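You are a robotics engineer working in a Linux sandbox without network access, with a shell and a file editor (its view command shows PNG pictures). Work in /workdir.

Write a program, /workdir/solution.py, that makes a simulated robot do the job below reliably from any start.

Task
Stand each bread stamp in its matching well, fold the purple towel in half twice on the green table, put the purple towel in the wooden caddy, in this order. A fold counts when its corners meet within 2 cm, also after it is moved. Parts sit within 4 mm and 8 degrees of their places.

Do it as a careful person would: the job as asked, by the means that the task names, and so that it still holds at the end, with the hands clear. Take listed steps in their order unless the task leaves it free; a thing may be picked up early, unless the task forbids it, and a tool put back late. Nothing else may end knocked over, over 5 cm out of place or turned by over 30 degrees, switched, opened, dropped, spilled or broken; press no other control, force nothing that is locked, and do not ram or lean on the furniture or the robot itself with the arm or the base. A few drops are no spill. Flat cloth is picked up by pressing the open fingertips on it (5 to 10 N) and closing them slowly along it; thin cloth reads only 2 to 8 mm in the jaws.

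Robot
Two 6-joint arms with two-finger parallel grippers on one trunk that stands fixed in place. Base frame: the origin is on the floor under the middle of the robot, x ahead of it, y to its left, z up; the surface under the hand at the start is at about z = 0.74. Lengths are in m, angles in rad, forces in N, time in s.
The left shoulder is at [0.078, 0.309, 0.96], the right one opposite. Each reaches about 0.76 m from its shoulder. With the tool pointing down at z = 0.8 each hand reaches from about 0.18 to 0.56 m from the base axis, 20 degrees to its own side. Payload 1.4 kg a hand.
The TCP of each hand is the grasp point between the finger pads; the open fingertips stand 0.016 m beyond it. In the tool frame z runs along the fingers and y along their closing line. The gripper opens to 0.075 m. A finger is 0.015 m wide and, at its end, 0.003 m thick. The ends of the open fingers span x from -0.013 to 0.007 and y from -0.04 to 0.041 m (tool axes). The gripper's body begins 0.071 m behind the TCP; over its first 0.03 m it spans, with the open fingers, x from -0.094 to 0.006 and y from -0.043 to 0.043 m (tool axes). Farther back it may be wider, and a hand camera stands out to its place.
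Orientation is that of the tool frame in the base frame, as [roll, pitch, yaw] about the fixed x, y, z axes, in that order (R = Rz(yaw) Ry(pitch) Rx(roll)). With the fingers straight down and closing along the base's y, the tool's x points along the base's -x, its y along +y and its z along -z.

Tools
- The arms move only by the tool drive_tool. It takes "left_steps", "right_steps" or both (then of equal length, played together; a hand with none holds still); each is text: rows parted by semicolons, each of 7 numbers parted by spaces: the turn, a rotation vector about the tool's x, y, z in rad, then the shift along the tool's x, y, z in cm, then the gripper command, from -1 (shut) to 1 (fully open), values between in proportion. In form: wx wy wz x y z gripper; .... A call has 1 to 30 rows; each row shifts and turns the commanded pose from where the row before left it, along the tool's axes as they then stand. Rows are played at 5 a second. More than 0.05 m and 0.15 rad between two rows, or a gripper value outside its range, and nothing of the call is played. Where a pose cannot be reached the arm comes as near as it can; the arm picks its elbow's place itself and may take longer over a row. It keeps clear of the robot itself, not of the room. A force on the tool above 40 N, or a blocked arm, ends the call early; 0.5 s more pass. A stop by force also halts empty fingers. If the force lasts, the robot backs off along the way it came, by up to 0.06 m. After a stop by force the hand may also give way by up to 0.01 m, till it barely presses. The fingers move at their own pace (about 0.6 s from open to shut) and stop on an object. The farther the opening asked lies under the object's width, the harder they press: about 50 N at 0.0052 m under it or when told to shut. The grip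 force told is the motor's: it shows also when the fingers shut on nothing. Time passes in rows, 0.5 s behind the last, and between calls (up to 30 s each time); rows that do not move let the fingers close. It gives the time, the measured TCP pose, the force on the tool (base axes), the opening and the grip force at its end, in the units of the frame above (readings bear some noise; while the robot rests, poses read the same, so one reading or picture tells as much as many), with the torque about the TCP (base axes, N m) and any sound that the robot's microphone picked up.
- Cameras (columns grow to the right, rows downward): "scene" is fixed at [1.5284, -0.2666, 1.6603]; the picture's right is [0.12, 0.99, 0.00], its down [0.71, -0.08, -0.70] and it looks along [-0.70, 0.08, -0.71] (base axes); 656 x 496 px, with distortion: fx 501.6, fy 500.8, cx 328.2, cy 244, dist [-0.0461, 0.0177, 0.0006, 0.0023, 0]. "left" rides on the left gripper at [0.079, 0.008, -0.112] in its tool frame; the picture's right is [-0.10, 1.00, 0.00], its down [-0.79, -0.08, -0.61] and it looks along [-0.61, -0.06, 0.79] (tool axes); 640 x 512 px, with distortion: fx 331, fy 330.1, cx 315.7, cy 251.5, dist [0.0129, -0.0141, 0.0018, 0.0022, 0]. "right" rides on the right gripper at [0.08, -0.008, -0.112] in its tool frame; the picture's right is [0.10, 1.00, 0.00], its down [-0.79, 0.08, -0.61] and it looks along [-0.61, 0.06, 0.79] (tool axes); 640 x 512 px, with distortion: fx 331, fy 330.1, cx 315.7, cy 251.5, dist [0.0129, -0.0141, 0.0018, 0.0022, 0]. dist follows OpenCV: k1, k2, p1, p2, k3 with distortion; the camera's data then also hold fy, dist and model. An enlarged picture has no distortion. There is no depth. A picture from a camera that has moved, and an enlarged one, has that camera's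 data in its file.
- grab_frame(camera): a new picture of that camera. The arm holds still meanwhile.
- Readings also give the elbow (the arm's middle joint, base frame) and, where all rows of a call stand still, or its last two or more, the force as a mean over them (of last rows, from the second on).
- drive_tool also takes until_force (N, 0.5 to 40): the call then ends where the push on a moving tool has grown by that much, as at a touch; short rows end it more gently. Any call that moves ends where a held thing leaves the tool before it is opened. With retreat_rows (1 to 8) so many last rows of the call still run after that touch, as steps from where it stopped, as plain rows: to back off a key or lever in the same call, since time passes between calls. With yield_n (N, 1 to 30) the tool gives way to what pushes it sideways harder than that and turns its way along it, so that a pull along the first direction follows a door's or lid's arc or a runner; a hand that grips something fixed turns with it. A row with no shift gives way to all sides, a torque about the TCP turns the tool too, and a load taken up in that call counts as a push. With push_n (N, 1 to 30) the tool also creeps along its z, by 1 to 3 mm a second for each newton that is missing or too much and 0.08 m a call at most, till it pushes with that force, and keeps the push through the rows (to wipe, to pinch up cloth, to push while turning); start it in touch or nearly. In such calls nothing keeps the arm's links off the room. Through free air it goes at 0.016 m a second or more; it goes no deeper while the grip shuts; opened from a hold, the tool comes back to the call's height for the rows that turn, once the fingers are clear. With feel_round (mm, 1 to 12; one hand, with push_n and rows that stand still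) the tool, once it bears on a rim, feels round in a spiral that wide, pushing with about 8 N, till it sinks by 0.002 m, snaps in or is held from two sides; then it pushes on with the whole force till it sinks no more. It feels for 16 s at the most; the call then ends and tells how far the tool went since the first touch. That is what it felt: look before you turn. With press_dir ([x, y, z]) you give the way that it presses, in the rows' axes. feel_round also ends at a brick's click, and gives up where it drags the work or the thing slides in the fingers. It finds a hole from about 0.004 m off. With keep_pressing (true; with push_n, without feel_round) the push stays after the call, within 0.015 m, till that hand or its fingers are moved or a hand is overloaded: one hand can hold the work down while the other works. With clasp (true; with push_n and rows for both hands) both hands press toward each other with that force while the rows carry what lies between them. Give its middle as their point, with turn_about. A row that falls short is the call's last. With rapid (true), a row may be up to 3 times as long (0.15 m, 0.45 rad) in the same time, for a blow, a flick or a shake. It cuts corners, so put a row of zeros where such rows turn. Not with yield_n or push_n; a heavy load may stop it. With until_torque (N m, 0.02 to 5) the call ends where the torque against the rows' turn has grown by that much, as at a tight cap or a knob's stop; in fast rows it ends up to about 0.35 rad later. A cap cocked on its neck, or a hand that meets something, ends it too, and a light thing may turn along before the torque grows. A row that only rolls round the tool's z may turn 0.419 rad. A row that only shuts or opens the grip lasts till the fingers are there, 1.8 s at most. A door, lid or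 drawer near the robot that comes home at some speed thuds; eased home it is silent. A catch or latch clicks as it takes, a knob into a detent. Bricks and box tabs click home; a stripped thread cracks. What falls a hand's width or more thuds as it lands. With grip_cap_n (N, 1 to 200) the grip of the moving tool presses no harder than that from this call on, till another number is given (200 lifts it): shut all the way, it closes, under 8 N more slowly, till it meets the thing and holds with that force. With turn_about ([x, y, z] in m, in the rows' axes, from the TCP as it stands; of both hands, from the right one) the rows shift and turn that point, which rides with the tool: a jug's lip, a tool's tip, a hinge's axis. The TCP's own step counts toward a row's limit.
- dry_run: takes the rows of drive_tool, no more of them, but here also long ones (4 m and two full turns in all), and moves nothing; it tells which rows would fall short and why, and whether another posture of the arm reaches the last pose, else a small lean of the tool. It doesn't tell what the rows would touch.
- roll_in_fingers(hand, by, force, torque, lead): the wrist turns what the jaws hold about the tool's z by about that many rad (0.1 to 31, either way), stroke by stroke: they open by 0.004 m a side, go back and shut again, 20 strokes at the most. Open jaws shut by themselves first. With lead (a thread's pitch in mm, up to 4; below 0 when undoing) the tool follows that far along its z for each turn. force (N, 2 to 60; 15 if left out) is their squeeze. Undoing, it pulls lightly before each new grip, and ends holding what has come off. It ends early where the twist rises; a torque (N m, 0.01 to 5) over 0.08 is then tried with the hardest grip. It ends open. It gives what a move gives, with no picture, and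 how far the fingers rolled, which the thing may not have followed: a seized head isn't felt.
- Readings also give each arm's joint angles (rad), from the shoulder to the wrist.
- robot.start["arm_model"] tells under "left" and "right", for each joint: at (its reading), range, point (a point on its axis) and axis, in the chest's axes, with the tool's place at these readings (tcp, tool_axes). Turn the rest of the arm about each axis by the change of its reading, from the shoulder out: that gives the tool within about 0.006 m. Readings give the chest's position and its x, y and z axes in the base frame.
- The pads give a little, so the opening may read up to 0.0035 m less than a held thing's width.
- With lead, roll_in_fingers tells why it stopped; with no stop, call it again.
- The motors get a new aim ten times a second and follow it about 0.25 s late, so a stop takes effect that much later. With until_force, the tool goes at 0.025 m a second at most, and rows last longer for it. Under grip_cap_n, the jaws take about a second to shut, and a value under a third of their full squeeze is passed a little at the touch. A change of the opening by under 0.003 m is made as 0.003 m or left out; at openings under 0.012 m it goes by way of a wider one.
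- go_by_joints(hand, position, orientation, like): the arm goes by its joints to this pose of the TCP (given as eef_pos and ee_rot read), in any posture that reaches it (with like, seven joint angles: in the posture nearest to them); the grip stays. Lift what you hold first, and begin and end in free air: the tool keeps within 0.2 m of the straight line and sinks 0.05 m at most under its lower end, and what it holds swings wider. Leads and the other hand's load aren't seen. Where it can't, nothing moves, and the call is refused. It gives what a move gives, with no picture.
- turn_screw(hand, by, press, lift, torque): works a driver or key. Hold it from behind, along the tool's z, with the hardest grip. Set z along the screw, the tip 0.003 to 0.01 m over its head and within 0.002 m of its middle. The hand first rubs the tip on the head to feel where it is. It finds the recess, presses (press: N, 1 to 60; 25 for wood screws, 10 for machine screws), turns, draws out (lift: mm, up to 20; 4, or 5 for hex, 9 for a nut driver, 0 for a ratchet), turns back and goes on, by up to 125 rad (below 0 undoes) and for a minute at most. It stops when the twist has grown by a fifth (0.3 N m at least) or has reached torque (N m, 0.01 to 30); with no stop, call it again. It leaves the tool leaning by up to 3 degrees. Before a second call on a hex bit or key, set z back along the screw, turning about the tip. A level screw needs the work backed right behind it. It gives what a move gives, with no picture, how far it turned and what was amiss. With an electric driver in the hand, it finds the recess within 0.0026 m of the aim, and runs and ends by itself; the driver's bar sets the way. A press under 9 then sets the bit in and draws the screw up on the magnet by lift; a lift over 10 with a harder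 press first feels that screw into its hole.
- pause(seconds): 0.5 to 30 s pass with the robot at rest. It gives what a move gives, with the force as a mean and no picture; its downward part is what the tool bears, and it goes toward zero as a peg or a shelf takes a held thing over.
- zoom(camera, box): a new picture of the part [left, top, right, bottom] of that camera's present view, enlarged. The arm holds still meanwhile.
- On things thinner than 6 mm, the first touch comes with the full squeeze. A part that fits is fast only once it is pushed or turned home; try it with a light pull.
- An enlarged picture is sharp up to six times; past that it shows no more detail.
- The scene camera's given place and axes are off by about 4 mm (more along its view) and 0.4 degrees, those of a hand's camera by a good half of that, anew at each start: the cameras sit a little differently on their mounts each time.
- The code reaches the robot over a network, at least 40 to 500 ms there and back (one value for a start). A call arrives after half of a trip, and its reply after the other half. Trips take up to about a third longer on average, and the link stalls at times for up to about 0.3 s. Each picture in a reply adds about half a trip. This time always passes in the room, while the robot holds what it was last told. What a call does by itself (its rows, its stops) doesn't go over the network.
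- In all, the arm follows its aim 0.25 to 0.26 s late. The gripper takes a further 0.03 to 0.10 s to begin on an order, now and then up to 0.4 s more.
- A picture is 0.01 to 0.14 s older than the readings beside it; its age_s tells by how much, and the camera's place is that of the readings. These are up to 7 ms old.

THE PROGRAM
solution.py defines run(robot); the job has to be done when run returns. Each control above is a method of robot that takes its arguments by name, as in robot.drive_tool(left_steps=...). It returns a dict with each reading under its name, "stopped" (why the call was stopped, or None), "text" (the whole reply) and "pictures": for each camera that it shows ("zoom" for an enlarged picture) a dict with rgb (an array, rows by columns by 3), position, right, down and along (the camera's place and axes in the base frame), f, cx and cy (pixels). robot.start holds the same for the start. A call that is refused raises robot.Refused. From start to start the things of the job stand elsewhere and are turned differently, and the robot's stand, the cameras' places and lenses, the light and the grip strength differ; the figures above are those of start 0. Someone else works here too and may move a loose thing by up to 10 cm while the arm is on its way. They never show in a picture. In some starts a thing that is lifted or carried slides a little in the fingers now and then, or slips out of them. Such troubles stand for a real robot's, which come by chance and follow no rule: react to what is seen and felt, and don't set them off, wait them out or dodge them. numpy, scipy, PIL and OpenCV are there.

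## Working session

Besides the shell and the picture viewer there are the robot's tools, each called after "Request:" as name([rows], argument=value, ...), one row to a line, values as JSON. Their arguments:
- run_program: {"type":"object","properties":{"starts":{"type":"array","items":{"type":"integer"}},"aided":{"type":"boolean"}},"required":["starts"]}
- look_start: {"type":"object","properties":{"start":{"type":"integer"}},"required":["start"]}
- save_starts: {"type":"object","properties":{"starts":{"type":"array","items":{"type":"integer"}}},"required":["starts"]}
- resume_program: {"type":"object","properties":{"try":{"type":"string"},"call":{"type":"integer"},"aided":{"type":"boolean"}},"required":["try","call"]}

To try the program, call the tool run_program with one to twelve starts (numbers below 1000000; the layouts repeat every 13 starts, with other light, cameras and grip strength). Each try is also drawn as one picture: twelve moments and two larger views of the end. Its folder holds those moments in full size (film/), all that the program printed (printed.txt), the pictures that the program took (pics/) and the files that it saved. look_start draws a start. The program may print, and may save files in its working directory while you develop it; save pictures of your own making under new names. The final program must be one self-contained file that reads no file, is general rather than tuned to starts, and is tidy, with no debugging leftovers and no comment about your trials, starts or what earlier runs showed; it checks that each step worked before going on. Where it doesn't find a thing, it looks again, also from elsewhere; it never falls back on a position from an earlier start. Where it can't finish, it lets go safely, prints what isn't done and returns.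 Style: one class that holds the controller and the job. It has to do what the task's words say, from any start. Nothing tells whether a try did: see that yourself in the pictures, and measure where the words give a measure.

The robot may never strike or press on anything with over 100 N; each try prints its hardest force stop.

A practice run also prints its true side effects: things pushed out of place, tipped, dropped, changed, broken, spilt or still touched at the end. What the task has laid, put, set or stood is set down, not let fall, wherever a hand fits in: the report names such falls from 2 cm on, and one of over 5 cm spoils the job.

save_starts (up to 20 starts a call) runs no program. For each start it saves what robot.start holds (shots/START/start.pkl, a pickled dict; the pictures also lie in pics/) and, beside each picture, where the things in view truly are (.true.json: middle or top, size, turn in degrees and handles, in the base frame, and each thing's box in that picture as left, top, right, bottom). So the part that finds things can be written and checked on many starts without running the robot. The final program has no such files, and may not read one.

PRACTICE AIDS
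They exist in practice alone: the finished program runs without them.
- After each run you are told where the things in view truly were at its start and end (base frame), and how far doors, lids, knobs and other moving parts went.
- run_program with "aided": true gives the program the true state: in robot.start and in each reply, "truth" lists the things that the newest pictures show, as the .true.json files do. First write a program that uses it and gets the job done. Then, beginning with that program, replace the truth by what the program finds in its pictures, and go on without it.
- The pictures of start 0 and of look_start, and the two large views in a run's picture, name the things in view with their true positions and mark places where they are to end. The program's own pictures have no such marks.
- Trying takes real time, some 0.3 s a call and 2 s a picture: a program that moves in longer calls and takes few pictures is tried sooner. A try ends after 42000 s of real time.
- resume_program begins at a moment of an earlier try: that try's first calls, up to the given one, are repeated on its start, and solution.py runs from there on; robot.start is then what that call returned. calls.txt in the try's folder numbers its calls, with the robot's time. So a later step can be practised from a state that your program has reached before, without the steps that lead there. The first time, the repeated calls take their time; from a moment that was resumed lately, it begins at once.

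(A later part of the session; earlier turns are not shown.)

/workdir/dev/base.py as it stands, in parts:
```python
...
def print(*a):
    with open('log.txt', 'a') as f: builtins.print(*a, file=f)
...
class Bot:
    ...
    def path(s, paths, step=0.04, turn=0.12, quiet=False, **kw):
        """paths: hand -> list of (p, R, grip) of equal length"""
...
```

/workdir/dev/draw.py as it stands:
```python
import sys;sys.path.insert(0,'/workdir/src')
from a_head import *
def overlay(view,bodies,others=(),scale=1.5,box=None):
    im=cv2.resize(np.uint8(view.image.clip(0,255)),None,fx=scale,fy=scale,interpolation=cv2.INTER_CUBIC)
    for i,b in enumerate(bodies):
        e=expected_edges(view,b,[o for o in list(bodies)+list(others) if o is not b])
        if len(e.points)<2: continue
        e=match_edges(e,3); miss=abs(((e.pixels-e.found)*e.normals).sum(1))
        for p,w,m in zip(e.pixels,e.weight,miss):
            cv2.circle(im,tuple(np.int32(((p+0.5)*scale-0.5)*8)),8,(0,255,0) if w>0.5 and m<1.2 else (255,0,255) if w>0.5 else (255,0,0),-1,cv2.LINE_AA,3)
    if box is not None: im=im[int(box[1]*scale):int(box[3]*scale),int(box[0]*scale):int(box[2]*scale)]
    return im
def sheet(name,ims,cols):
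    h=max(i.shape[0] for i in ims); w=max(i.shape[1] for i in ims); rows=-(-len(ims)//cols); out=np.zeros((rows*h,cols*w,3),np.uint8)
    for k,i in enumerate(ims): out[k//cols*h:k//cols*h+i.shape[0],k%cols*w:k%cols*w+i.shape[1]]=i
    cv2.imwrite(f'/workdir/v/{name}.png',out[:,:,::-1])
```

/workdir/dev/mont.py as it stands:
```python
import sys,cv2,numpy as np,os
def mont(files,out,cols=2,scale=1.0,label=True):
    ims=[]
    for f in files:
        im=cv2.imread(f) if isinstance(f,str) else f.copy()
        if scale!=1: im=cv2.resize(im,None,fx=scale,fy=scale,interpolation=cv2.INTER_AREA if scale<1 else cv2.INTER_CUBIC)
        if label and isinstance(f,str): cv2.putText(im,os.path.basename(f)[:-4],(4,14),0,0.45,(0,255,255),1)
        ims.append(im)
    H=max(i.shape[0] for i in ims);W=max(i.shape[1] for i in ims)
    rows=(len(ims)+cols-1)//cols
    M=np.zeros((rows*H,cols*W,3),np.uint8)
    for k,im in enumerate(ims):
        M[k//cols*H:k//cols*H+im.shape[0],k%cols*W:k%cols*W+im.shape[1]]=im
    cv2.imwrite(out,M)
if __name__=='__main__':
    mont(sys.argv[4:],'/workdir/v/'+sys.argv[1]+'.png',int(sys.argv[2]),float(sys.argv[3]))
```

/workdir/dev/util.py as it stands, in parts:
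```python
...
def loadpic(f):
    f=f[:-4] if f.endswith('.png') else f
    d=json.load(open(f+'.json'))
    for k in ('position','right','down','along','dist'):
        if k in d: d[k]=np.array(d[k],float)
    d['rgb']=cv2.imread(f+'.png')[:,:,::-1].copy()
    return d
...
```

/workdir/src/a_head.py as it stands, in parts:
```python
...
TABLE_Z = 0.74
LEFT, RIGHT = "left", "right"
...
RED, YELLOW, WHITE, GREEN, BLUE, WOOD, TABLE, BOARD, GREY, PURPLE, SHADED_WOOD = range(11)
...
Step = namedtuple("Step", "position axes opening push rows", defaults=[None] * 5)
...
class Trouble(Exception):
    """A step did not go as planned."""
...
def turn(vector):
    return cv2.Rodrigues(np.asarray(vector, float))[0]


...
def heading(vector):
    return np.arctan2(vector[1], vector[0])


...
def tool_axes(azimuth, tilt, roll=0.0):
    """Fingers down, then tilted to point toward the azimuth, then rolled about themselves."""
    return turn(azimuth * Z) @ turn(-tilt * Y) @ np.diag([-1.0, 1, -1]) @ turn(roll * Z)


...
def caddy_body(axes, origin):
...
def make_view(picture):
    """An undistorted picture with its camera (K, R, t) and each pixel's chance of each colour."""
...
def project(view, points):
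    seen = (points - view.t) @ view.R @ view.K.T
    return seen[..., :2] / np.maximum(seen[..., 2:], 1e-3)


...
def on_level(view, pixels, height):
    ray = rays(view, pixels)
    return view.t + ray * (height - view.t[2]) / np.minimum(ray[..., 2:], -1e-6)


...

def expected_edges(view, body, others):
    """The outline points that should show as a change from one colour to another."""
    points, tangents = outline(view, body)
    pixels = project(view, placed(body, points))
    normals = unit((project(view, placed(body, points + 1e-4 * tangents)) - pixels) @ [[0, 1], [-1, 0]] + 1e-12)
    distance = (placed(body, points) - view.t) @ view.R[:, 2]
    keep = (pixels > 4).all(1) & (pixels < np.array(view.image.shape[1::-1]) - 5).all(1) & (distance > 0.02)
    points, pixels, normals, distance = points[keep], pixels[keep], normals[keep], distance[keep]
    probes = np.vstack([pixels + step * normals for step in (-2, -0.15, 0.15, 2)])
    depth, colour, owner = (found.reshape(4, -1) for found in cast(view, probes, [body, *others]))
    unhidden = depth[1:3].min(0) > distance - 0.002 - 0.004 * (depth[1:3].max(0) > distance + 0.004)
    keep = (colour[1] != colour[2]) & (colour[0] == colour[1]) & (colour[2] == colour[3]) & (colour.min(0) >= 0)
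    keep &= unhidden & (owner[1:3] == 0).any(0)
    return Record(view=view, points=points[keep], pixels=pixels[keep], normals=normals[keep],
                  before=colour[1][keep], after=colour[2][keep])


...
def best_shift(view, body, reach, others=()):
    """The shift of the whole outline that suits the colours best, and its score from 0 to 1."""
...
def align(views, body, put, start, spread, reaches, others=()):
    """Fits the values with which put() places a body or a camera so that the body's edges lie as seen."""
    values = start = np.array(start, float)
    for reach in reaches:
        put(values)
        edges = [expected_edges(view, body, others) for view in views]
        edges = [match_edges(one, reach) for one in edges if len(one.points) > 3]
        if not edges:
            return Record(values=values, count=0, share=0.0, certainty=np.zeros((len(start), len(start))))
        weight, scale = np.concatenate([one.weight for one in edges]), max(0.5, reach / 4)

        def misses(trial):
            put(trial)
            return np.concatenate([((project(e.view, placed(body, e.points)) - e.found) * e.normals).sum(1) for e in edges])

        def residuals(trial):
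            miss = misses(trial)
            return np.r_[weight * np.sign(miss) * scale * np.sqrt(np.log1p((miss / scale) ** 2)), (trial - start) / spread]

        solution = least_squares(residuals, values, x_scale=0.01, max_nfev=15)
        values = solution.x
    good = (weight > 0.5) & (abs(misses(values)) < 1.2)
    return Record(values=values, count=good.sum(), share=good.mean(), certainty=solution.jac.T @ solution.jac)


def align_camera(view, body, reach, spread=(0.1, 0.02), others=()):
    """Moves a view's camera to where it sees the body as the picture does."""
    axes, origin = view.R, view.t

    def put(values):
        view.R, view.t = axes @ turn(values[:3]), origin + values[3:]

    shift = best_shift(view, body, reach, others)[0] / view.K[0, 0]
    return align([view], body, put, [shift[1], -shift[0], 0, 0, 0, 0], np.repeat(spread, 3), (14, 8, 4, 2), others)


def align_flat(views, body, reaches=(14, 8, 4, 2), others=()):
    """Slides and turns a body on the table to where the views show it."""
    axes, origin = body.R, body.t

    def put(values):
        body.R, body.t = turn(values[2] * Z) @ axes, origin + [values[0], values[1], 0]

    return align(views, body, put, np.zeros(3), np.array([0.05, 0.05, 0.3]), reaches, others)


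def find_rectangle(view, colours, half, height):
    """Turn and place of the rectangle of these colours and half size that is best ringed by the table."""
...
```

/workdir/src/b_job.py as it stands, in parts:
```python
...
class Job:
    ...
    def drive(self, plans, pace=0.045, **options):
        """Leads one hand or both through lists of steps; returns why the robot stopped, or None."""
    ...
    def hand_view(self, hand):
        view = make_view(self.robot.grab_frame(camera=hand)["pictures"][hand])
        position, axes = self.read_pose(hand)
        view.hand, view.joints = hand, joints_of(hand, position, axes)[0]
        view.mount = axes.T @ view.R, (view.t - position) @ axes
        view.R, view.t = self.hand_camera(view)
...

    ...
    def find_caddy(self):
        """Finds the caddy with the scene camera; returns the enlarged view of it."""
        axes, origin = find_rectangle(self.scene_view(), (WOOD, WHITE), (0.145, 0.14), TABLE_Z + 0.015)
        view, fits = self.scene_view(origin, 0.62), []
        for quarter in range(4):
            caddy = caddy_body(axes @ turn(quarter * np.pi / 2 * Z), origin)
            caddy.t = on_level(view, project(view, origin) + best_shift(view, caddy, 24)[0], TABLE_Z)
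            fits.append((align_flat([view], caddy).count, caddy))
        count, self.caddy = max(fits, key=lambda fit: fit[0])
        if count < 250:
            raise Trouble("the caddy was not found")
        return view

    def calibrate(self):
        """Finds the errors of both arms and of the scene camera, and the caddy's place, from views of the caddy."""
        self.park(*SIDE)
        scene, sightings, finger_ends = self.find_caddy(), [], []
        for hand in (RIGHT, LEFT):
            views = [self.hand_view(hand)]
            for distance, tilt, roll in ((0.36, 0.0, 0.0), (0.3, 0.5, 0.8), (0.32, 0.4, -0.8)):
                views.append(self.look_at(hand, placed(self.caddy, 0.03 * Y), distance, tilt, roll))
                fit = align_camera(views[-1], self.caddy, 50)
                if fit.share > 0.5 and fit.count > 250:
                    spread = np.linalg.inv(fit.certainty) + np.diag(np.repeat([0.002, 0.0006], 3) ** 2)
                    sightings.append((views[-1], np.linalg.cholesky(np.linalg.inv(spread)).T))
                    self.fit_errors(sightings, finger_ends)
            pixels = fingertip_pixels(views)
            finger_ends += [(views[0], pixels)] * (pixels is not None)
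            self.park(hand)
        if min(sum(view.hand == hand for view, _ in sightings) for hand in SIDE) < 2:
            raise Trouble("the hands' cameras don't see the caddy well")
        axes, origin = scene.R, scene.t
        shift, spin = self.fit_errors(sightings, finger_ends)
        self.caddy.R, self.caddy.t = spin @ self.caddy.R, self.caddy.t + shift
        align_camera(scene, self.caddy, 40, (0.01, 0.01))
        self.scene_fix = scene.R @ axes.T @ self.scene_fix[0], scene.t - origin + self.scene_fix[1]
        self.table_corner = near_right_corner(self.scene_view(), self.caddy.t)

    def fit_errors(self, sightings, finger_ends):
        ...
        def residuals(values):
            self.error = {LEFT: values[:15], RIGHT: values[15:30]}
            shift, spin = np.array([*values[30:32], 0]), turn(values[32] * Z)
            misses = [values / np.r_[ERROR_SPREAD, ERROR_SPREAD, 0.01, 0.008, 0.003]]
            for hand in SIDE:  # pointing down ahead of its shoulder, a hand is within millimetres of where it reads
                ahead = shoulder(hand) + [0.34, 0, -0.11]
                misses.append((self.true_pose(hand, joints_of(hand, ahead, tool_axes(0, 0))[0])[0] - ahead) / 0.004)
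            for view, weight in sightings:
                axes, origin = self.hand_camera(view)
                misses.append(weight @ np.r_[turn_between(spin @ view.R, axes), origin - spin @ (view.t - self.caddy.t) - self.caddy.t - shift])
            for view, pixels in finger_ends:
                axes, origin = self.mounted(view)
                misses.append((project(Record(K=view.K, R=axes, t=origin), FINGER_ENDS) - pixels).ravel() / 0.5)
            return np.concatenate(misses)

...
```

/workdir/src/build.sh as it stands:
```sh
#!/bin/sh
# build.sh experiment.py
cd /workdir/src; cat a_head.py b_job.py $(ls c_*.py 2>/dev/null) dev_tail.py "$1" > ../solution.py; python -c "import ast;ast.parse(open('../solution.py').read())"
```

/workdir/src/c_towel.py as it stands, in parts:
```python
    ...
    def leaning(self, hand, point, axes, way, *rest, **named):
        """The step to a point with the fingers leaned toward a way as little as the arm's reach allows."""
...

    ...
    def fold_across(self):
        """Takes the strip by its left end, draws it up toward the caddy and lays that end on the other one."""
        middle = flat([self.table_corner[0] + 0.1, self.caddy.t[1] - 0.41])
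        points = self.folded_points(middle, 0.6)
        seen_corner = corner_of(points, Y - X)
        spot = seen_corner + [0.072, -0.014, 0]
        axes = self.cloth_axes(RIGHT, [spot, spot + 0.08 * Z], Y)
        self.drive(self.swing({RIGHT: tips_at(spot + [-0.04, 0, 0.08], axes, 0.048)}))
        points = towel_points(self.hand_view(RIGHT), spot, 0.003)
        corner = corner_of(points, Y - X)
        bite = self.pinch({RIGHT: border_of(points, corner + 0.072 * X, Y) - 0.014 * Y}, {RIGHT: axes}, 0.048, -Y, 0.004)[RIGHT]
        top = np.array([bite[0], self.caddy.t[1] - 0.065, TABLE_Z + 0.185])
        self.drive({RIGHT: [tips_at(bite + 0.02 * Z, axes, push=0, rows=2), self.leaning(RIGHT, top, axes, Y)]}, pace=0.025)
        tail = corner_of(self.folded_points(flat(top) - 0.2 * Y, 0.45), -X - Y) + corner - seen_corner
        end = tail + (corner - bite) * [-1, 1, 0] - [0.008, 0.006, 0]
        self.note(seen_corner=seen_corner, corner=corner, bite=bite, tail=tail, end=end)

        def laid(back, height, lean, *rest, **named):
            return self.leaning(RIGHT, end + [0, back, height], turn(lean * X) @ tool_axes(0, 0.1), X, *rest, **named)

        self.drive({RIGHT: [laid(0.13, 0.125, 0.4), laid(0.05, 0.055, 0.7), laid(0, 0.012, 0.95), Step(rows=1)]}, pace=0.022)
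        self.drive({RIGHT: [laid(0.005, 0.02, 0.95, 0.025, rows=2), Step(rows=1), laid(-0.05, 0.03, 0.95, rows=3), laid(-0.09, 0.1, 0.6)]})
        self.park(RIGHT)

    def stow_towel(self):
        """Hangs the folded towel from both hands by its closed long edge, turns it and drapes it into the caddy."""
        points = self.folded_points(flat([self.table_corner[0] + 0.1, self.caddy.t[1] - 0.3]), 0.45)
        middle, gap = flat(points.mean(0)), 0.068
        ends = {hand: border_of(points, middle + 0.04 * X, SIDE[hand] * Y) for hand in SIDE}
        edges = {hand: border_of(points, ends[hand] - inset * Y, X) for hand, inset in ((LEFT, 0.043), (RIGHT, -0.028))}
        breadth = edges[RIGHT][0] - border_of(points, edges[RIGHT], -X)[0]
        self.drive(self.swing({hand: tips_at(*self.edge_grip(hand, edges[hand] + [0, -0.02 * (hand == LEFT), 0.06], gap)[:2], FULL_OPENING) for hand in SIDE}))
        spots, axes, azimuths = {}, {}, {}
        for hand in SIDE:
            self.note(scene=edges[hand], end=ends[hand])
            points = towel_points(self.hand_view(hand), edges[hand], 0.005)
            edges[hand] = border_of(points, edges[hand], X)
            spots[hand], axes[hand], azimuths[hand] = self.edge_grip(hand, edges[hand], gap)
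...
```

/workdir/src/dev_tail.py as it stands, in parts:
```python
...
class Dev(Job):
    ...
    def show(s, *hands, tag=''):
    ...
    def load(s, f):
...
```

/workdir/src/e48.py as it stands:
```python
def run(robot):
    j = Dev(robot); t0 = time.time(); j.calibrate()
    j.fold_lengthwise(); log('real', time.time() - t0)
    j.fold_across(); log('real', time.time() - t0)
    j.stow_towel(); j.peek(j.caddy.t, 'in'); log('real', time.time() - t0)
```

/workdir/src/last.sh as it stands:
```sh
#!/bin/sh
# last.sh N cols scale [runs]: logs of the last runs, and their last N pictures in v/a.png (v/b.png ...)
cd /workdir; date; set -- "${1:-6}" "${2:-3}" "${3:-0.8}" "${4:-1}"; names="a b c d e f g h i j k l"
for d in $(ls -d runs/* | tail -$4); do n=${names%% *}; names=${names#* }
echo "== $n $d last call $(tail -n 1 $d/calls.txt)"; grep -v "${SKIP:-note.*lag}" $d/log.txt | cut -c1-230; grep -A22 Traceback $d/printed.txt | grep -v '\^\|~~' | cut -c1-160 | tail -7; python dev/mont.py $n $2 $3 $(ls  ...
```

```bash
cd /workdir/src; python - <<'EOF'
s=open('a_head.py').read()
s=s.replace('''def expected_edges(view, body, others):
    """The outline points that should show as a change from one colour to another."""''','''def expected_edges(view, body, others, shading=False):
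    """The outline points that should show as a change of colour, or also those with a change of shade only."""''')
s=s.replace("""    keep &= unhidden & (owner[1:3] == 0).any(0)
""","""    keep &= unhidden & (owner[1:3] == 0).any(0) & (shading | ~np.isin(colour, (WOOD, SHADED_WOOD)).all(0))
""")
s=s.replace("edges = [expected_edges(view, body, others) for view in views]","edges = [expected_edges(view, body, others, reach < 4) for view in views]")
s=s.replace("np.repeat(spread, 3), (14, 8, 4, 2), others)","np.repeat(spread, 3), (14, 8, 4, 3, 2), others)").replace("def align_flat(views, body, reaches=(14, 8, 4, 2)","def align_flat(views, body, reaches=(14, 8, 4, 3, 2)")
open('a_head.py','w').write(s)
EOF
cd ../dev; sed -i 's/e=expected_edges(view,b,\[o for o in list(bodies)+list(others) if o is not b\])/e=expected_edges(view,b,[o for o in list(bodies)+list(others) if o is not b],True)/' draw.py; cat > k12.py <<'EOF'
import sys;sys.path.insert(0,'../src')
import importlib
A=importlib.import_module(sys.argv[1]); globals().update(vars(A))
import pickle,time,glob
from util import loadpic
def find(v,z):
    R,t=find_rectangle(v,(WOOD,WHITE),(.145,.14),.755); c=[]
    for k in range(4):
        b=caddy_body(R@turn(k*np.pi/2*Z),t); b.t=on_level(z,project(z,t)+best_shift(z,b,24)[0],TABLE_Z); f=align_flat([z],b); c.append((int(f.count),round(float(f.share),2),b))
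    return max(c,key=lambda x:x[0]),c,t
S=[(d,loadpic(d+'/pics/002_scene.png'),loadpic(d+'/pics/003_zoom.png'),T) for d,T in (('../runs/018_start4',(.47,.19)),('../runs/053_start0',(.476,.097)),('../runs/053_start9',(.52,.19)))]
for f in sorted(glob.glob(f'../runs/007_start*/log.pkl')):
    log,truth=pickle.load(open(f,'rb')); p=[p for p in log if 'rgb' in p]; S.append((f[:-8],p[0],p[3],[x for x in truth if x['name']=='wooden caddy' and 'centre' in x][0]['centre'][:2]))
for d,v,z,T in S:
    (n,sh,b),c,t=find(make_view(v),make_view(z)); print(d[8:],((t[:2]-T)*1000).round(),((b.t[:2]-T)*1000).round(1),'yaw %.1f'%(np.degrees(heading(b.R[:,0]))),[x[0] for x in c],sh)
EOF
python k12.py a_head_old > /tmp/o1 & python k12.py a_head > /tmp/o2; wait; paste /tmp/o1 /tmp/o2
```

```text
018_start4 [10.  0.] [-4.8  7.1] yaw 0.1 [525, 149, 252, 150] 0.9	018_start4 [10.  0.] [-4.   6.7] yaw 0.0 [982, 515, 694, 486] 0.9
053_start0 [ 4. -7.] [ 8.5 -7.2] yaw -0.9 [486, 153, 194, 153] 0.8	053_start0 [ 4. -7.] [ 8.4 -7.2] yaw -1.0 [891, 432, 581, 401] 0.79
053_start9 [ 30. -10.] [26.  -9.1] yaw 0.2 [352, 225, 145, 222] 0.59	053_start9 [ 30. -10.] [ 25.8 -14.4] yaw 90.1 [522, 528, 460, 492] 0.49
007_start0 [ 4. -7.] [ 8.2 -7.2] yaw -1.0 [439, 141, 191, 138] 0.81	007_start0 [ 4. -7.] [ 8.4 -7.3] yaw -1.0 [816, 377, 585, 354] 0.82
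007_start10 [10. 10.] [-0.2 19.2] yaw -0.4 [130, 432, 129, 207] 0.82	007_start10 [10. 10.] [ 0.5 18.3] yaw -0.3 [389, 776, 413, 530] 0.79
007_start11 [ -0. -10.] [ 7.9 -3.5] yaw 0.2 [368, 131, 129, 132] 0.67	007_start11 [ -0. -10.] [ 7.4 -3.4] yaw 0.1 [633, 428, 419, 415] 0.63
007_start12 [ -0. -10.] [ 9.3 -7.1] yaw -0.0 [468, 60, 196, 130] 0.84	007_start12 [ -0. -10.] [ 9.2 -7. ] yaw -0.1 [921, 465, 589, 424] 0.91
007_start19 [20.  0.] [17.8  1.5] yaw -0.4 [130, 251, 129, 135] 0.49	007_start19 [20.  0.] [18.5  0.5] yaw -0.2 [328, 646, 349, 431] 0.69
007_start2 [ -0. -10.] [ 1.5 -7.1] yaw -0.4 [525, 133, 267, 134] 0.94	007_start2 [ -0. -10.] [ 1.8 -7.2] yaw -0.4 [988, 396, 692, 398] 0.96
007_start3 [ -0. -30.] [  7.8 -28.2] yaw 0.6 [351, 141, 133, 145] 0.65	007_start3 [ -0. -30.] [  5.9 -28. ] yaw 0.2 [606, 420, 404, 425] 0.63
007_start4 [10.  0.] [-4.7  7. ] yaw 0.1 [460, 133, 229, 136] 0.88	007_start4 [10.  0.] [-4.1  6.6] yaw 0.0 [884, 453, 646, 434] 0.91
007_start5 [20. 10.] [ 7.1 15.9] yaw -0.1 [171, 290, 144, 151] 0.57	007_start5 [20. 10.] [ 8.4 15.2] yaw 0.2 [357, 567, 326, 406] 0.63
007_start6 [-20.   0.] [-22.1   4. ] yaw 0.1 [134, 273, 139, 133] 0.51	007_start6 [-20.   0.] [-21.8   4.3] yaw -0.0 [389, 545, 411, 375] 0.58
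007_start7 [9. 1.] [-5.6 11.5] yaw -1.2 [358, 133, 141, 136] 0.68	007_start7 [9. 1.] [-5.  11.1] yaw -1.3 [747, 512, 502, 490] 0.76
007_start8 [-0. 10.] [0.4 8.9] yaw 0.1 [513, 132, 267, 136] 0.96	007_start8 [-0. 10.] [1.  8.6] yaw 0.0 [967, 383, 684, 418] 0.98
```

```bash
cd /workdir/dev; python - <<'EOF'
s=open('k12.py').read()
s=s.replace("b.t=on_level(z,project(z,t)+best_shift(z,b,24)[0],TABLE_Z); f=align_flat([z],b); c.append((int(f.count),round(float(f.share),2),b))","b.t=on_level(z,project(z,t)+best_shift(z,b,24)[0],TABLE_Z); align_flat([z],b,(14,8,4)); c.append((round(float(best_shift(z,b,0)[1]),2),0,b))")
s=s.replace("print(d[8:],","R0,t0=(zz:=make_view(z)).R,zz.t; f=align_camera(zz,b,4,(.01,.01)); print(f.count,round(f.share,2),(f.values*1000).round(),d[8:],")
open('k12.py','w').write(s)
EOF
python k12.py a_head
```

```text
1042 0.95 [-5. -4.  2. -6.  6.  5.] 018_start4 [10.  0.] [-4.7  7. ] yaw 0.0 [0.81, 0.24, 0.44, 0.22] 0
1103 0.98 [-1. -1.  1.  7. -1.  8.] 053_start0 [ 4. -7.] [ 8.4 -7. ] yaw -1.0 [0.84, 0.27, 0.46, 0.23] 0
1053 0.97 [  7.  -1.   3.  22. -10.   7.] 053_start9 [ 30. -10.] [22.9 -8.4] yaw -0.2 [0.6, 0.39, 0.24, 0.36] 0
961 0.97 [-1. -1.  1.  7. -1.  8.] 007_start0 [ 4. -7.] [ 8.3 -7.1] yaw -1.0 [0.9, 0.29, 0.5, 0.26] 0
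936 0.96 [-2. -7.  2. -6. 12. -1.] 007_start10 [10. 10.] [-0. 19.] yaw -0.3 [0.24, 0.85, 0.25, 0.48] 0
976 0.98 [ 1.  0.  1.  7. -7.  9.] 007_start11 [ -0. -10.] [ 7.6 -3.2] yaw 0.0 [0.83, 0.26, 0.37, 0.27] 0
971 0.95 [ 1.  1. -1.  3. -4.  4.] 007_start12 [ -0. -10.] [ 9.2 -6.9] yaw -0.1 [0.89, 0.26, 0.45, 0.23] 0
818 0.88 [ 5. 10.  0. 16. -4.  0.] 007_start19 [20.  0.] [18.5  0.8] yaw -0.4 [0.36, 0.67, 0.4, 0.38] 0
991 0.96 [-2.  5. -0. -3. -6.  2.] 007_start2 [ -0. -10.] [ 1.5 -7.1] yaw -0.4 [0.95, 0.26, 0.48, 0.26] 0
942 0.98 [  6.   5.  -5.  11. -17.   5.] 007_start3 [ -0. -30.] [  7.6 -28.1] yaw 0.6 [0.77, 0.31, 0.38, 0.29] 0
908 0.94 [-5. -4.  2. -6.  7.  4.] 007_start4 [10.  0.] [-4.8  7. ] yaw 0.1 [0.79, 0.28, 0.43, 0.26] 0
694 0.77 [ 2. -5.  5.  6.  9.  6.] 007_start5 [20. 10.] [ 7.2 15.4] yaw -0.1 [0.28, 0.57, 0.27, 0.31] 0
855 0.91 [ -9.  -5.   2. -17.   4.   1.] 007_start6 [-20.   0.] [-22.5   4.4] yaw 0.0 [0.28, 0.78, 0.29, 0.4] 0
903 0.92 [ -7.   3.  -0. -11.   2.   4.] 007_start7 [9. 1.] [-6.1 11.6] yaw -1.3 [0.79, 0.28, 0.41, 0.27] 0
956 0.97 [-3. -7.  4.  1.  9.  7.] 007_start8 [-0. 10.] [0.5 8.9] yaw 0.1 [0.94, 0.28, 0.51, 0.25] 0
```

```bash
cd /workdir/src; python - <<'EOF'
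s=open('b_job.py').read()
s=s.replace('''            fits.append((align_flat([view], caddy).count, caddy))
        count, self.caddy = max(fits, key=lambda fit: fit[0])
        if count < 250:
            raise Trouble("the caddy was not found")
        return view
''','''            align_flat([view], caddy, (14, 8, 4))
            fits.append((best_shift(view, caddy, 0)[1], caddy))
        score, self.caddy = max(fits, key=lambda fit: fit[0])
        if score < 0.45:
            raise Trouble("the caddy was not found")
        align_flat([view], self.caddy, (3, 2))
        return view
''')
s=s.replace("0.01, 0.008, 0.003]]","0.015, 0.015, 0.006]]").replace("align_camera(scene, self.caddy, 40, (0.01, 0.01))","align_camera(scene, self.caddy, 50, (0.01, 0.012))")
open('b_job.py','w').write(s)
s=open('c_towel.py').read()
s=s.replace("- [0.008, 0.006, 0]","- [0.008, 0.009, 0]").replace("(RIGHT, -0.028)","(RIGHT, -0.035)")
open('c_towel.py','w').write(s)
EOF
./build.sh e48.py
```

```text
(no output)
```

Request:
run_program(starts=[0], aided=true)

```text
start 0: the program ran to its end; ended at 154 s after 67 calls; force stops 0; side effects: none; picture: runs/065_start0/film.png
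truly, at the start (base frame, m): wooden caddy middle [0.476, 0.097, 0.755], turned 89.0 degrees; smallest bread stamp middle [0.487, 0.3, 0.796], turned 90.0 degrees; small bread stamp middle [0.647, 0.314, 0.796], turned 8.0 degrees; medium bread stamp middle [0.314, 0.441, 0.757], turned -160.0 degrees; large bread stamp middle [0.426, 0.3, 0.796], turned 90.0 degrees; largest bread stamp middle [0.559, 0.333, 0.796], turned -11.0 degrees; purple towel middle [0.459, -0.414, 0.74], its own corners [[0.664, -0.215, 0.741], [0.353, -0.155, 0.742], [0.262, -0.606, 0.741], [0.573, -0.655, 0.715]], 100% lying open; green table top [0.67, -0.03, 0.74], turned 90.0 degrees; wooden caddy top [0.476, 0.061, 0.748], turned 89.0 degrees; stamp board middle [0.49, 0.3, 0.745], turned 90.0 degrees
truly, at the end (base frame, m): wooden caddy middle [0.476, 0.097, 0.755], turned 89.0 degrees; smallest bread stamp middle [0.487, 0.3, 0.796], turned 90.0 degrees; small bread stamp middle [0.647, 0.314, 0.796], turned 8.0 degrees; medium bread stamp middle [0.314, 0.441, 0.757], turned -160.0 degrees; large bread stamp middle [0.426, 0.3, 0.796], turned 90.0 degrees; largest bread stamp middle [0.559, 0.333, 0.796], turned -11.0 degrees; purple towel middle [0.458, 0.077, 0.758], its own corners [[0.346, 0.134, 0.76], [0.338, 0.126, 0.773], [0.341, 0.137, 0.749], [0.363, 0.113, 0.749]], 24% lying open; green table top [0.67, -0.03, 0.74], turned 90.0 degrees; wooden caddy top [0.476, 0.061, 0.748], turned 89.0 degrees; stamp board middle [0.49, 0.3, 0.745], turned 90.0 degrees
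```

```bash
cd /workdir; src/last.sh 12 4 0.7
```

```text
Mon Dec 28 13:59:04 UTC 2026
== a runs/065_start0 last call 67 153.8 s zoom
CAL off [ 0.0025 -0.0012  0.    ] yaw -0.014475470643932129 corner [ 0.2725 -0.6322  0.74  ] chi 0.48 83 [  0  -1   1  85 -15 -17  22   3  -5  -2   1   4  -1   0  -4] [-1  1  2 29 13 29  7 -1 -1 -1 -2 -2  1 -1  3]
TOWEL flat #21 [[0.664, -0.215, 0.741], [0.353, -0.155, 0.742], [0.262, -0.606, 0.741], [0.573, -0.655, 0.715]] d01,02,03,12,13,23 [317. 561. 450. 460. 547. 316.] top 0.744 open 1.0
   found [ 0.4719 -0.4169  0.74  ] [ 0.463  -0.4078  0.7348] -0.16178260826652888 False
TOWEL flat #25 [[0.597, -0.123, 0.741], [0.286, -0.063, 0.742], [0.255, -0.514, 0.672], [0.505, -0.576, 0.741]] d01,02,03,12,13,23 [317. 524. 462. 457. 558. 267.] top 0.746 open 0.96
   found [ 0.3991 -0.3203  0.74  ] [ 0.4107 -0.319   0.724 ] -0.1951246271233148 True
  note #29 misses [[ 0.0015  0.0003  0.    ]
 [-0.001   0.0011  0.    ]]
  note #31 planned [[ 0.4326 -0.1503  0.74  ]
 [ 0.3561 -0.4939  0.74  ]] got [[ 0.4305 -0.1497  0.7436]
 [ 0.3545 -0.4928  0.74  ]] w [0.002  0.0018]
real 279.99437642097473
TOWEL seen #35 [[0.29, -0.086, 0.741], [0.282, -0.092, 0.743], [0.298, -0.551, 0.743], [0.297, -0.544, 0.741]] d01,02,03,12,13,23 [ 10. 465. 458. 459. 452.   7.] top 0.757 open 0.53
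  note #38 misses [[-0.0006  0.0032  0.    ]]
  note #42 planned [[ 0.3565 -0.1312  0.74  ]] got [[ 0.361 -0.13   0.741]] w [0.0028]
TOWEL seen #44 [[0.314, 0.028, 0.956], [0.31, 0.027, 0.964], [0.271, -0.297, 0.743], [0.27, -0.291, 0.741]] d01,02,03,12,13,23 [  9. 391. 387. 394. 390.   6.] top 0.964 open 0.38
  note #44 seen_corner [ 0.2837 -0.0945  0.74  ] corner [ 0.2851 -0.0927  0.74  ] bite [ 0.361 -0.13   0.74 ] tail [ 0.2725 -0.3032  0.74  ] end [ 0.3404 -0.2749  0.74  ]
real 430.02065920829773
TOWEL seen #48 [[0.283, -0.294, 0.767], [0.292, -0.32, 0.741], [0.272, -0.302, 0.743], [0.271, -0.296, 0.741]] d01,02,03,12,13,23 [38. 28. 29. 27. 32.  6.] top 0.771 open 0.26
  note #49 scene [ 0.4155 -0.1262  0.74  ] end [ 0.3725 -0.0832  0.74  ]
  note #50 hand [ 0.4205 -0.1262  0.74  ] end [ 0.3805 -0.0832  0.74  ] axes [-0.084  -0.1801 -0.9801] az 1.1345
  note #50 scene [ 0.4175 -0.2692  0.74  ] end [ 0.3725 -0.3042  0.74  ]
  note #51 hand [ 0.4235 -0.2692  0.74  ] end [ 0.3835 -0.3102  0.74  ] axes [ 0.      0.435  -0.9004] az 1.5708
  note #52 misses [[-0.001   0.0033  0.    ]
 [ 0.0009 -0.0005  0.    ]]
  note #57 planned [[ 0.3659 -0.0942  0.74  ]
 [ 0.3644 -0.2697  0.74  ]] got [[ 0.3573 -0.1004  0.7419]
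 [ 0.3683 -0.2635  0.7452]] w [0.0036 0.0044]
  note #57 grips [[ 0.3573 -0.1004  0.74  ]
 [ 0.3683 -0.2635  0.74  ]] here [ 0.3628 -0.1937  0.74  ] hang 0.0943
TOWEL up #59 [[0.291, -0.279, 0.794], [0.295, -0.301, 0.801], [0.309, -0.289, 0.789], [0.31, -0.281, 0.779]] d01,02,03,12,13,23 [23. 21. 24. 22. 33. 13.] top 0.924 open 0.09
    widths 0.0034 0.0042
TOWEL over #61 [[0.347, 0.143, 0.792], [0.329, 0.142, 0.799], [0.342, 0.119, 0.786], [0.354, 0.119, 0.771]] d01,02,03,12,13,23 [19. 25. 33. 29. 44. 19.] top 0.912 open 0.1
    widths 0.0034 0.004
TOWEL laid #63 [[0.347, 0.131, 0.758], [0.339, 0.122, 0.772], [0.34, 0.131, 0.749], [0.363, 0.109, 0.749]] d01,02,03,12,13,23 [18. 11. 29. 25. 36. 32.] top 0.8 open 0.2
    widths 0.0034 0.004
TOWEL in #67 [[0.346, 0.134, 0.76], [0.338, 0.126, 0.773], [0.341, 0.137, 0.749], [0.363, 0.113, 0.749]] d01,02,03,12,13,23 [17. 12. 29. 27. 37. 33.] top 0.782 open 0.24
    widths 0.0748 0.075
real 730.1737303733826
```

```bash
cd /workdir; ls runs | tail -2; ls runs/065_start0/pics | grep png | tail -14 | tr '\n' ' '
```

```text
064_start0
065_start0
026_zoom.png 031_zoom.png 034_left.png 035_right.png 046_zoom.png 048_right.png 058_zoom.png 063_zoom.png 066_left.png 067_right.png 077_zoom.png 079_zoom.png 082_zoom.png 087_zoom.png 
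```

View /workdir/v/a.png

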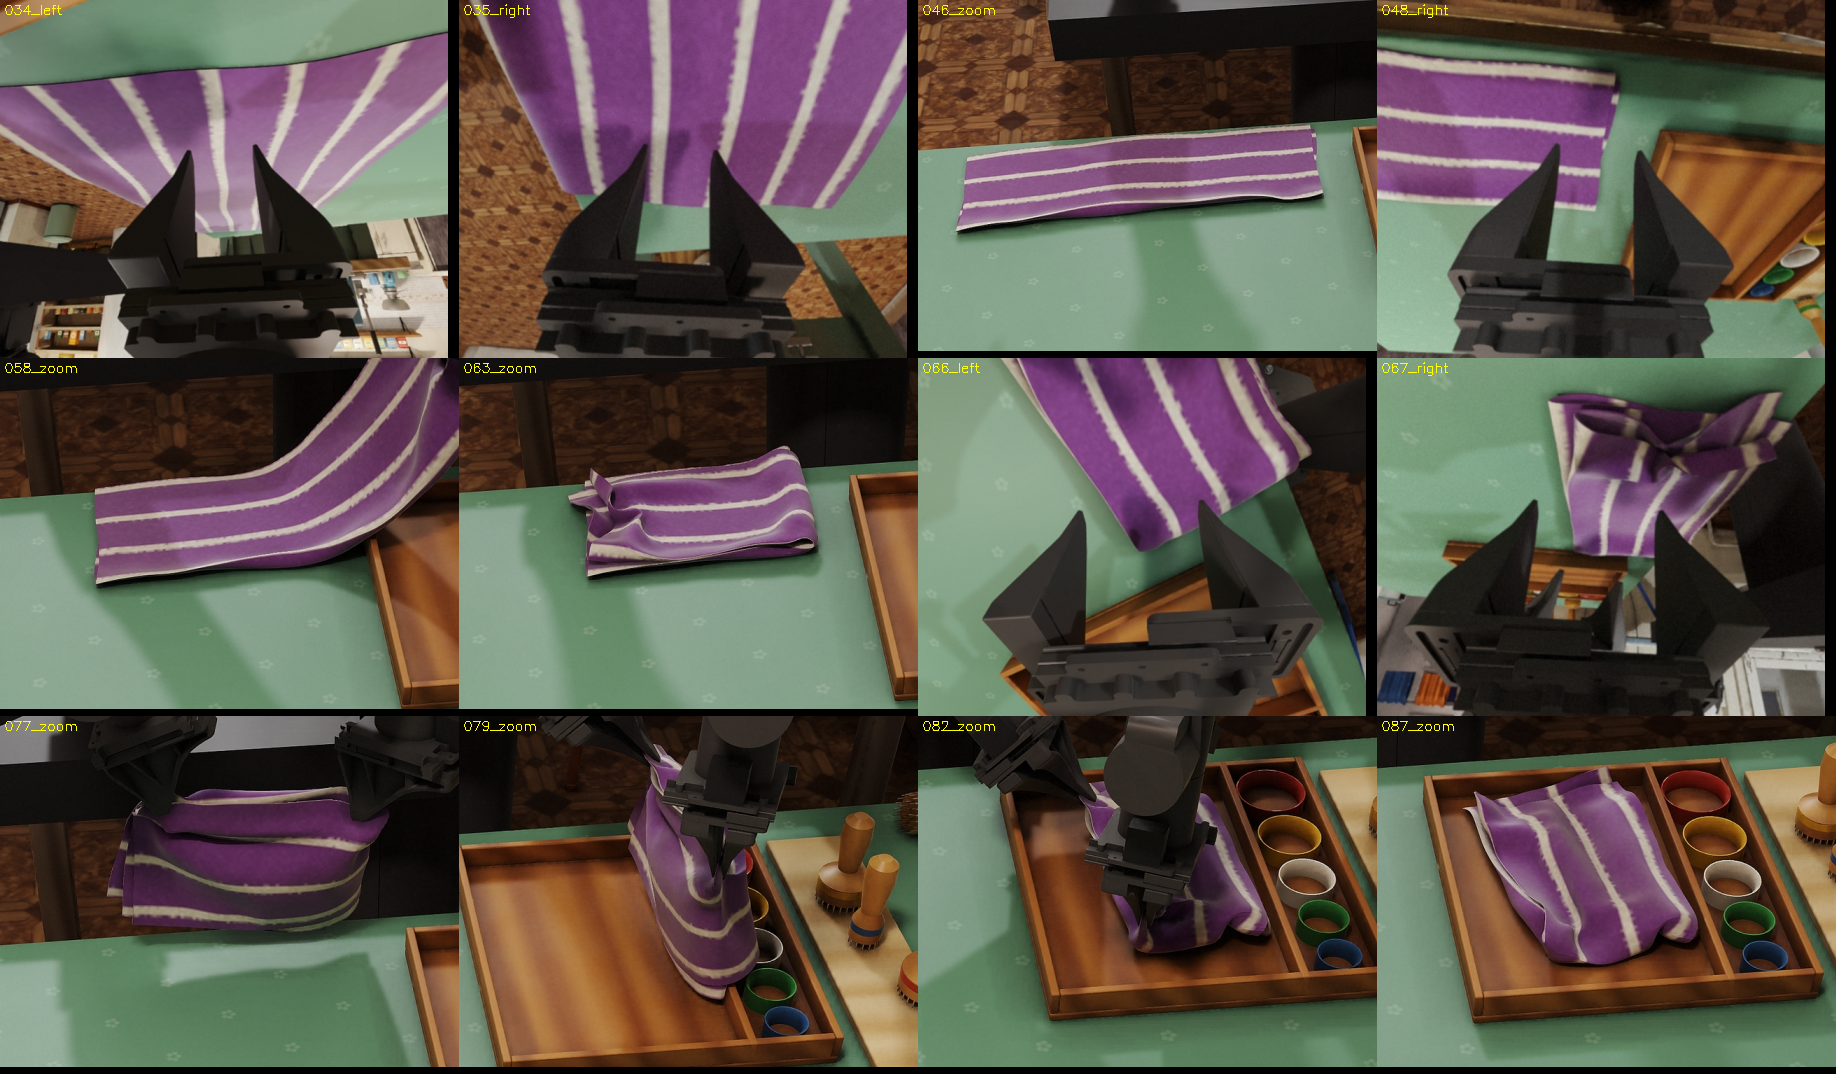

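```bash
cd /workdir; P=runs/065_start0/pics; python dev/mont.py a 2 1.4 $P/063_zoom.png $P/067_right.png; ls runs/065_start0/*state.pkl | tr '\n' ' '; sed -n 36,49p runs/065_start0/calls.txt
cat > src/e49.py <<'EOF'
def run(robot):
    j = Dev(robot); t0 = time.time(); j.load('/workdir/runs/065_start0/043_state.pkl')
    end = np.array([0.3404, -0.2749, 0.74]); j.hand_view(RIGHT)
    def laid(back, height, lean, *rest, **named):
        return j.leaning(RIGHT, end + [0, back, height], turn(lean * X) @ tool_axes(0, 0.1), X, *rest, **named)
    def see(tag): j.hand_view(RIGHT); j.peek(end + 0.03 * Y, tag, 0.3); j.show(RIGHT)
    j.drive({RIGHT: [laid(0.13, 0.125, 0.4), laid(0.05, 0.055, 0.7), laid(0, 0.012, 0.95), Step(rows=1)]}, pace=0.022); see('laid')
    j.drive({RIGHT: [laid(0.005, 0.02, 0.95, 0.025, rows=2), Step(rows=1)]}); see('open')
    j.drive({RIGHT: [laid(-0.02, 0.025, 0.95, rows=2)]}); see('half')
    j.drive({RIGHT: [laid(-0.05, 0.03, 0.95, rows=2)]}); see('out')
    j.drive({RIGHT: [laid(-0.09, 0.1, 0.6)]}); see('up'); log('real', time.time() - t0)
EOF
src/build.sh e49.py
```

```text
runs/065_start0/005_state.pkl runs/065_start0/007_state.pkl runs/065_start0/009_state.pkl runs/065_start0/011_state.pkl runs/065_start0/013_state.pkl runs/065_start0/015_state.pkl runs/065_start0/017_state.pkl runs/065_start0/019_state.pkl runs/065_start0/020_state.pkl runs/065_start0/022_state.pkl runs/065_start0/023_state.pkl runs/065_start0/024_state.pkl runs/065_start0/026_state.pkl runs/065_start0/029_state.pkl runs/065_start0/030_state.pkl runs/065_start0/031_state.pkl runs/065_start0/032_state.pkl runs/065_start0/033_state.pkl runs/065_start0/034_state.pkl runs/065_start0/035_state.pkl runs/065_start0/036_state.pkl runs/065_start0/038_state.pkl runs/065_start0/039_state.pkl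 runs/065_start0/040_state.pkl runs/065_start0/041_state.pkl runs/065_start0/042_state.pkl runs/065_start0/043_state.pkl runs/065_start0/044_state.pkl runs/065_start0/045_state.pkl runs/065_start0/046_state.pkl runs/065_start0/047_state.pkl runs/065_start0/048_state.pkl runs/065_start0/049_state.pkl runs/065_start0/052_state.pkl runs/065_start0/053_state.pkl runs/065_start0/054_state.pkl runs/065_start0/055_state.pkl runs/065_start0/056_state.pkl runs/065_start0/057_state.pkl runs/065_start0/058_state.pkl runs/065_start0/060_state.pkl runs/065_start0/062_state.pkl runs/065_start0/064_state.pkl runs/065_start0/065_state.pkl runs/065_start0/066_state.pkl 36 87.4 s drive_tool
37 87.6 s grab_frame
38 89.7 s drive_tool
39 91.2 s drive_tool
40 93.3 s drive_tool
41 95.0 s drive_tool
42 97.1 s drive_tool
43 100.5 s drive_tool
44 100.8 s zoom
45 105.8 s drive_tool
46 108.4 s drive_tool
47 110.8 s drive_tool
48 111.1 s zoom
49 117.8 s drive_tool
```

View /workdir/v/a.png

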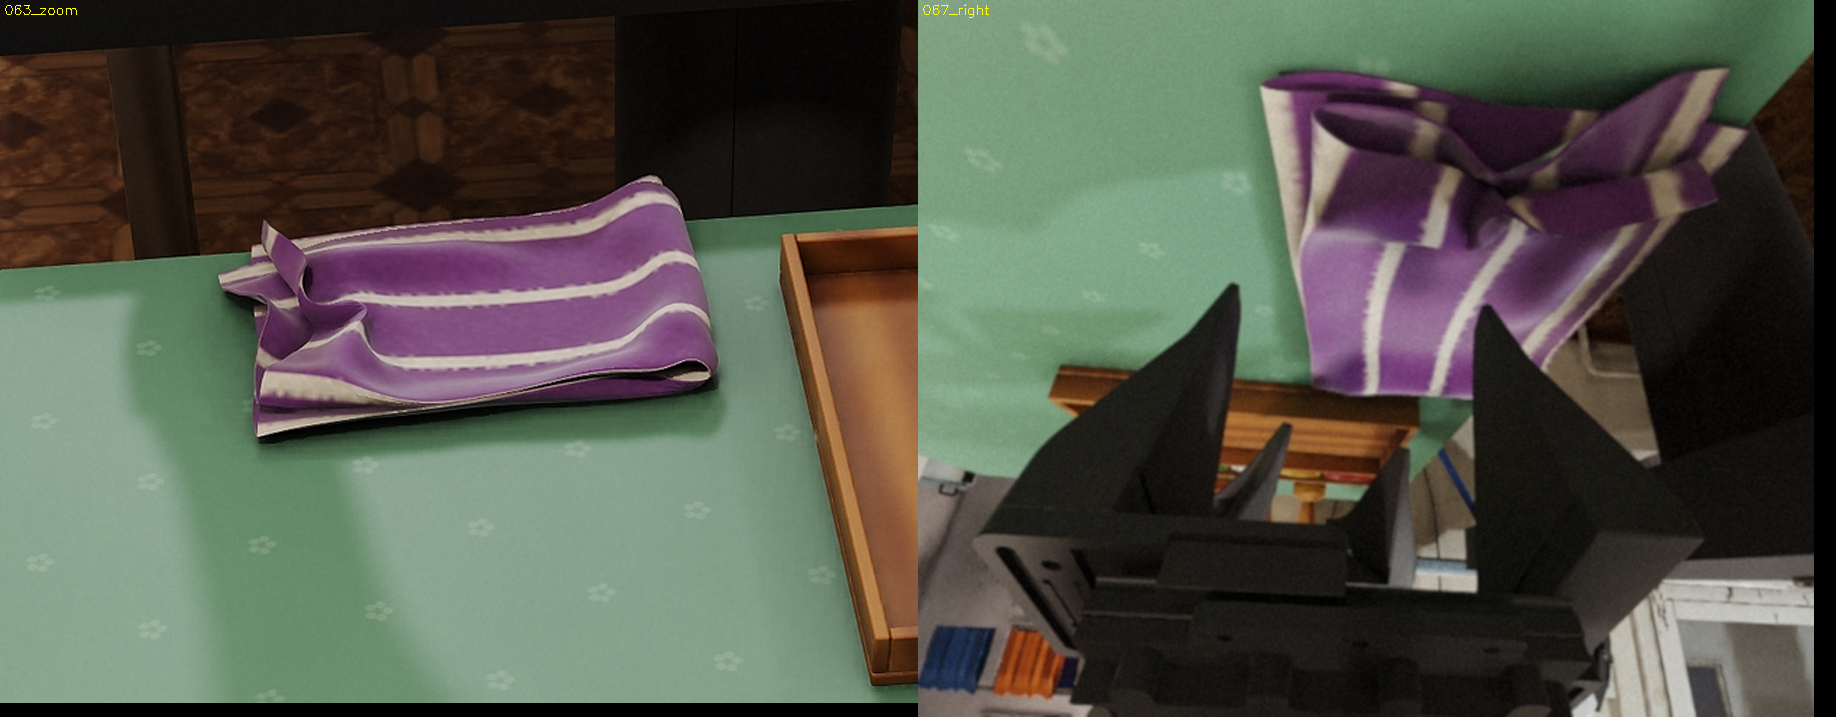

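```bash
cd /workdir; cat > src/e49.py <<'EOF'
OPEN, CAP = 0.003, None
def run(robot):
    j = Dev(robot); t0 = time.time(); D = '/workdir/runs/065_start0/'
    j.load(D + '042_state.pkl'); shut = j.goal[RIGHT]; j.load(D + '043_state.pkl'); top = j.goal[RIGHT]; j.load(D + '041_state.pkl')
    end = np.array([0.3404, -0.2749, 0.74]); j.hand_view(RIGHT)
    def laid(back, height, lean, *rest, **named):
        return j.leaning(RIGHT, end + [0, back, height], turn(lean * X) @ tool_axes(0, 0.1), X, *rest, **named)
    def see(tag): j.hand_view(RIGHT); j.show(RIGHT)
    j.drive({RIGHT: [shut._replace(opening=OPEN, rows=2), Step(rows=3)]}, **(dict(grip_cap_n=CAP) if CAP else {})); see('shut')
    j.drive({RIGHT: [Step(shut.position + 0.02 * Z, push=0, rows=2), Step(*top[:2])]}, pace=0.025); see('top')
    j.drive({RIGHT: [laid(0.13, 0.125, 0.4), laid(0.05, 0.055, 0.7), laid(0, 0.012, 0.95), Step(rows=1)]}, pace=0.022); see('laid')
    j.drive({RIGHT: [laid(0.005, 0.02, 0.95, 0.025, rows=2), Step(rows=1)]}); see('open')
    j.drive({RIGHT: [laid(-0.05, 0.03, 0.95, rows=3)]}); see('out')
    j.drive({RIGHT: [laid(-0.09, 0.1, 0.6)]}); see('up'); j.peek(end + 0.06 * Y, 'end', 0.35); log('real', time.time() - t0)
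EOF
src/build.sh e49.py
```

```text
(no output)
```

Request:
resume_program(try="065_start0", call=41, aided=true)

```text
start 0: the program ran to its end; ended at 113 s after 14 calls; force stops 0; side effects: none; picture: runs/066_start0/film.png
truly, at the start (base frame, m): wooden caddy middle [0.476, 0.097, 0.755], turned 89.0 degrees; smallest bread stamp middle [0.487, 0.3, 0.796], turned 90.0 degrees; small bread stamp middle [0.647, 0.314, 0.796], turned 8.0 degrees; medium bread stamp middle [0.314, 0.441, 0.757], turned -160.0 degrees; large bread stamp middle [0.426, 0.3, 0.796], turned 90.0 degrees; largest bread stamp middle [0.559, 0.333, 0.796], turned -11.0 degrees; purple towel middle [0.459, -0.414, 0.74], its own corners [[0.664, -0.215, 0.741], [0.353, -0.155, 0.742], [0.262, -0.606, 0.741], [0.573, -0.655, 0.715]], 100% lying open; green table top [0.67, -0.03, 0.74], turned 90.0 degrees; wooden caddy top [0.476, 0.061, 0.748], turned 89.0 degrees; stamp board middle [0.49, 0.3, 0.745], turned 90.0 degrees
truly, at the end (base frame, m): wooden caddy middle [0.476, 0.097, 0.755], turned 89.0 degrees; smallest bread stamp middle [0.487, 0.3, 0.796], turned 90.0 degrees; small bread stamp middle [0.647, 0.314, 0.796], turned 8.0 degrees; medium bread stamp middle [0.314, 0.441, 0.757], turned -160.0 degrees; large bread stamp middle [0.426, 0.3, 0.796], turned 90.0 degrees; largest bread stamp middle [0.559, 0.333, 0.796], turned -11.0 degrees; purple towel middle [0.342, -0.191, 0.748], its own corners [[0.287, -0.289, 0.759], [0.3, -0.274, 0.744], [0.277, -0.302, 0.743], [0.276, -0.297, 0.741]], 26% lying open; green table top [0.67, -0.03, 0.74], turned 90.0 degrees; wooden caddy top [0.476, 0.061, 0.748], turned 89.0 degrees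; stamp board middle [0.49, 0.3, 0.745], turned 90.0 degrees
```

```bash
cd /workdir; src/last.sh 8 4 0.75
```

```text
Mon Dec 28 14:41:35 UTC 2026
== a runs/066_start0 last call 55 113.0 s zoom
 #3 r t 97.4 [ 0.3583 -0.1278  0.7568] err [4.2 6.6 2.1] [ 1.4 -0.5  0.2] dq [  2. -17. -21.  20. -13.  -6.] F [-0.2, 1.3, 4.9] w 0.0034 21.9
 #5 r t 101.1 [0.3585 0.0299 0.9405] err [ 0.5  0.1 -0.4] [-0.2 -0.7  0.4] dq [  3.  -6.  11. -11.  10.  -3.] F [-6.1, -5.2, -2.4] w 0.0032 21.6
 #7 r t 106.3 [ 0.3367 -0.2858  0.763 ] err [0.9 1.8 1.9] [-0.   0.2 -0.1] dq [ 6. -7.  2. -3. -2. 12.] F [-0.8, 0.8, 1.0] w 0.0032 20.7
 #9 r t 108.2 [ 0.3362 -0.282   0.7688] err [ 0.4  0.6 -0.3] [-0.   0.2  0.1] dq [ 3.  2. -3.  1.  1.  4.] F [1.8, -1.6, -1.2] w 0.0254 0.0
 #11 r t 110.2 [ 0.3362 -0.3363  0.7804] err [0.4 1.3 1.3] [ 0.3 -0.2  0.1] dq [ 2. -1. -0.  5. -6. -4.] F [-1.5, 2.3, 1.1] w 0.0254 0.0
 #13 r t 112.2 [ 0.334  -0.3737  0.8508] err [-1.8 -0.  -2.1] [ 0.6  0.1 -0.1] dq [-7.  7.  5. -1. -7. -8.] F [-2.5, 0.8, -0.7] w 0.0254 0.0
TOWEL end #14 [[0.287, -0.289, 0.759], [0.3, -0.274, 0.744], [0.277, -0.302, 0.743], [0.276, -0.297, 0.741]] d01,02,03,12,13,23 [25. 23. 23. 36. 33.  5.] top 0.772 open 0.26
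    widths 0.075 0.0254
real 121.79832744598389
```

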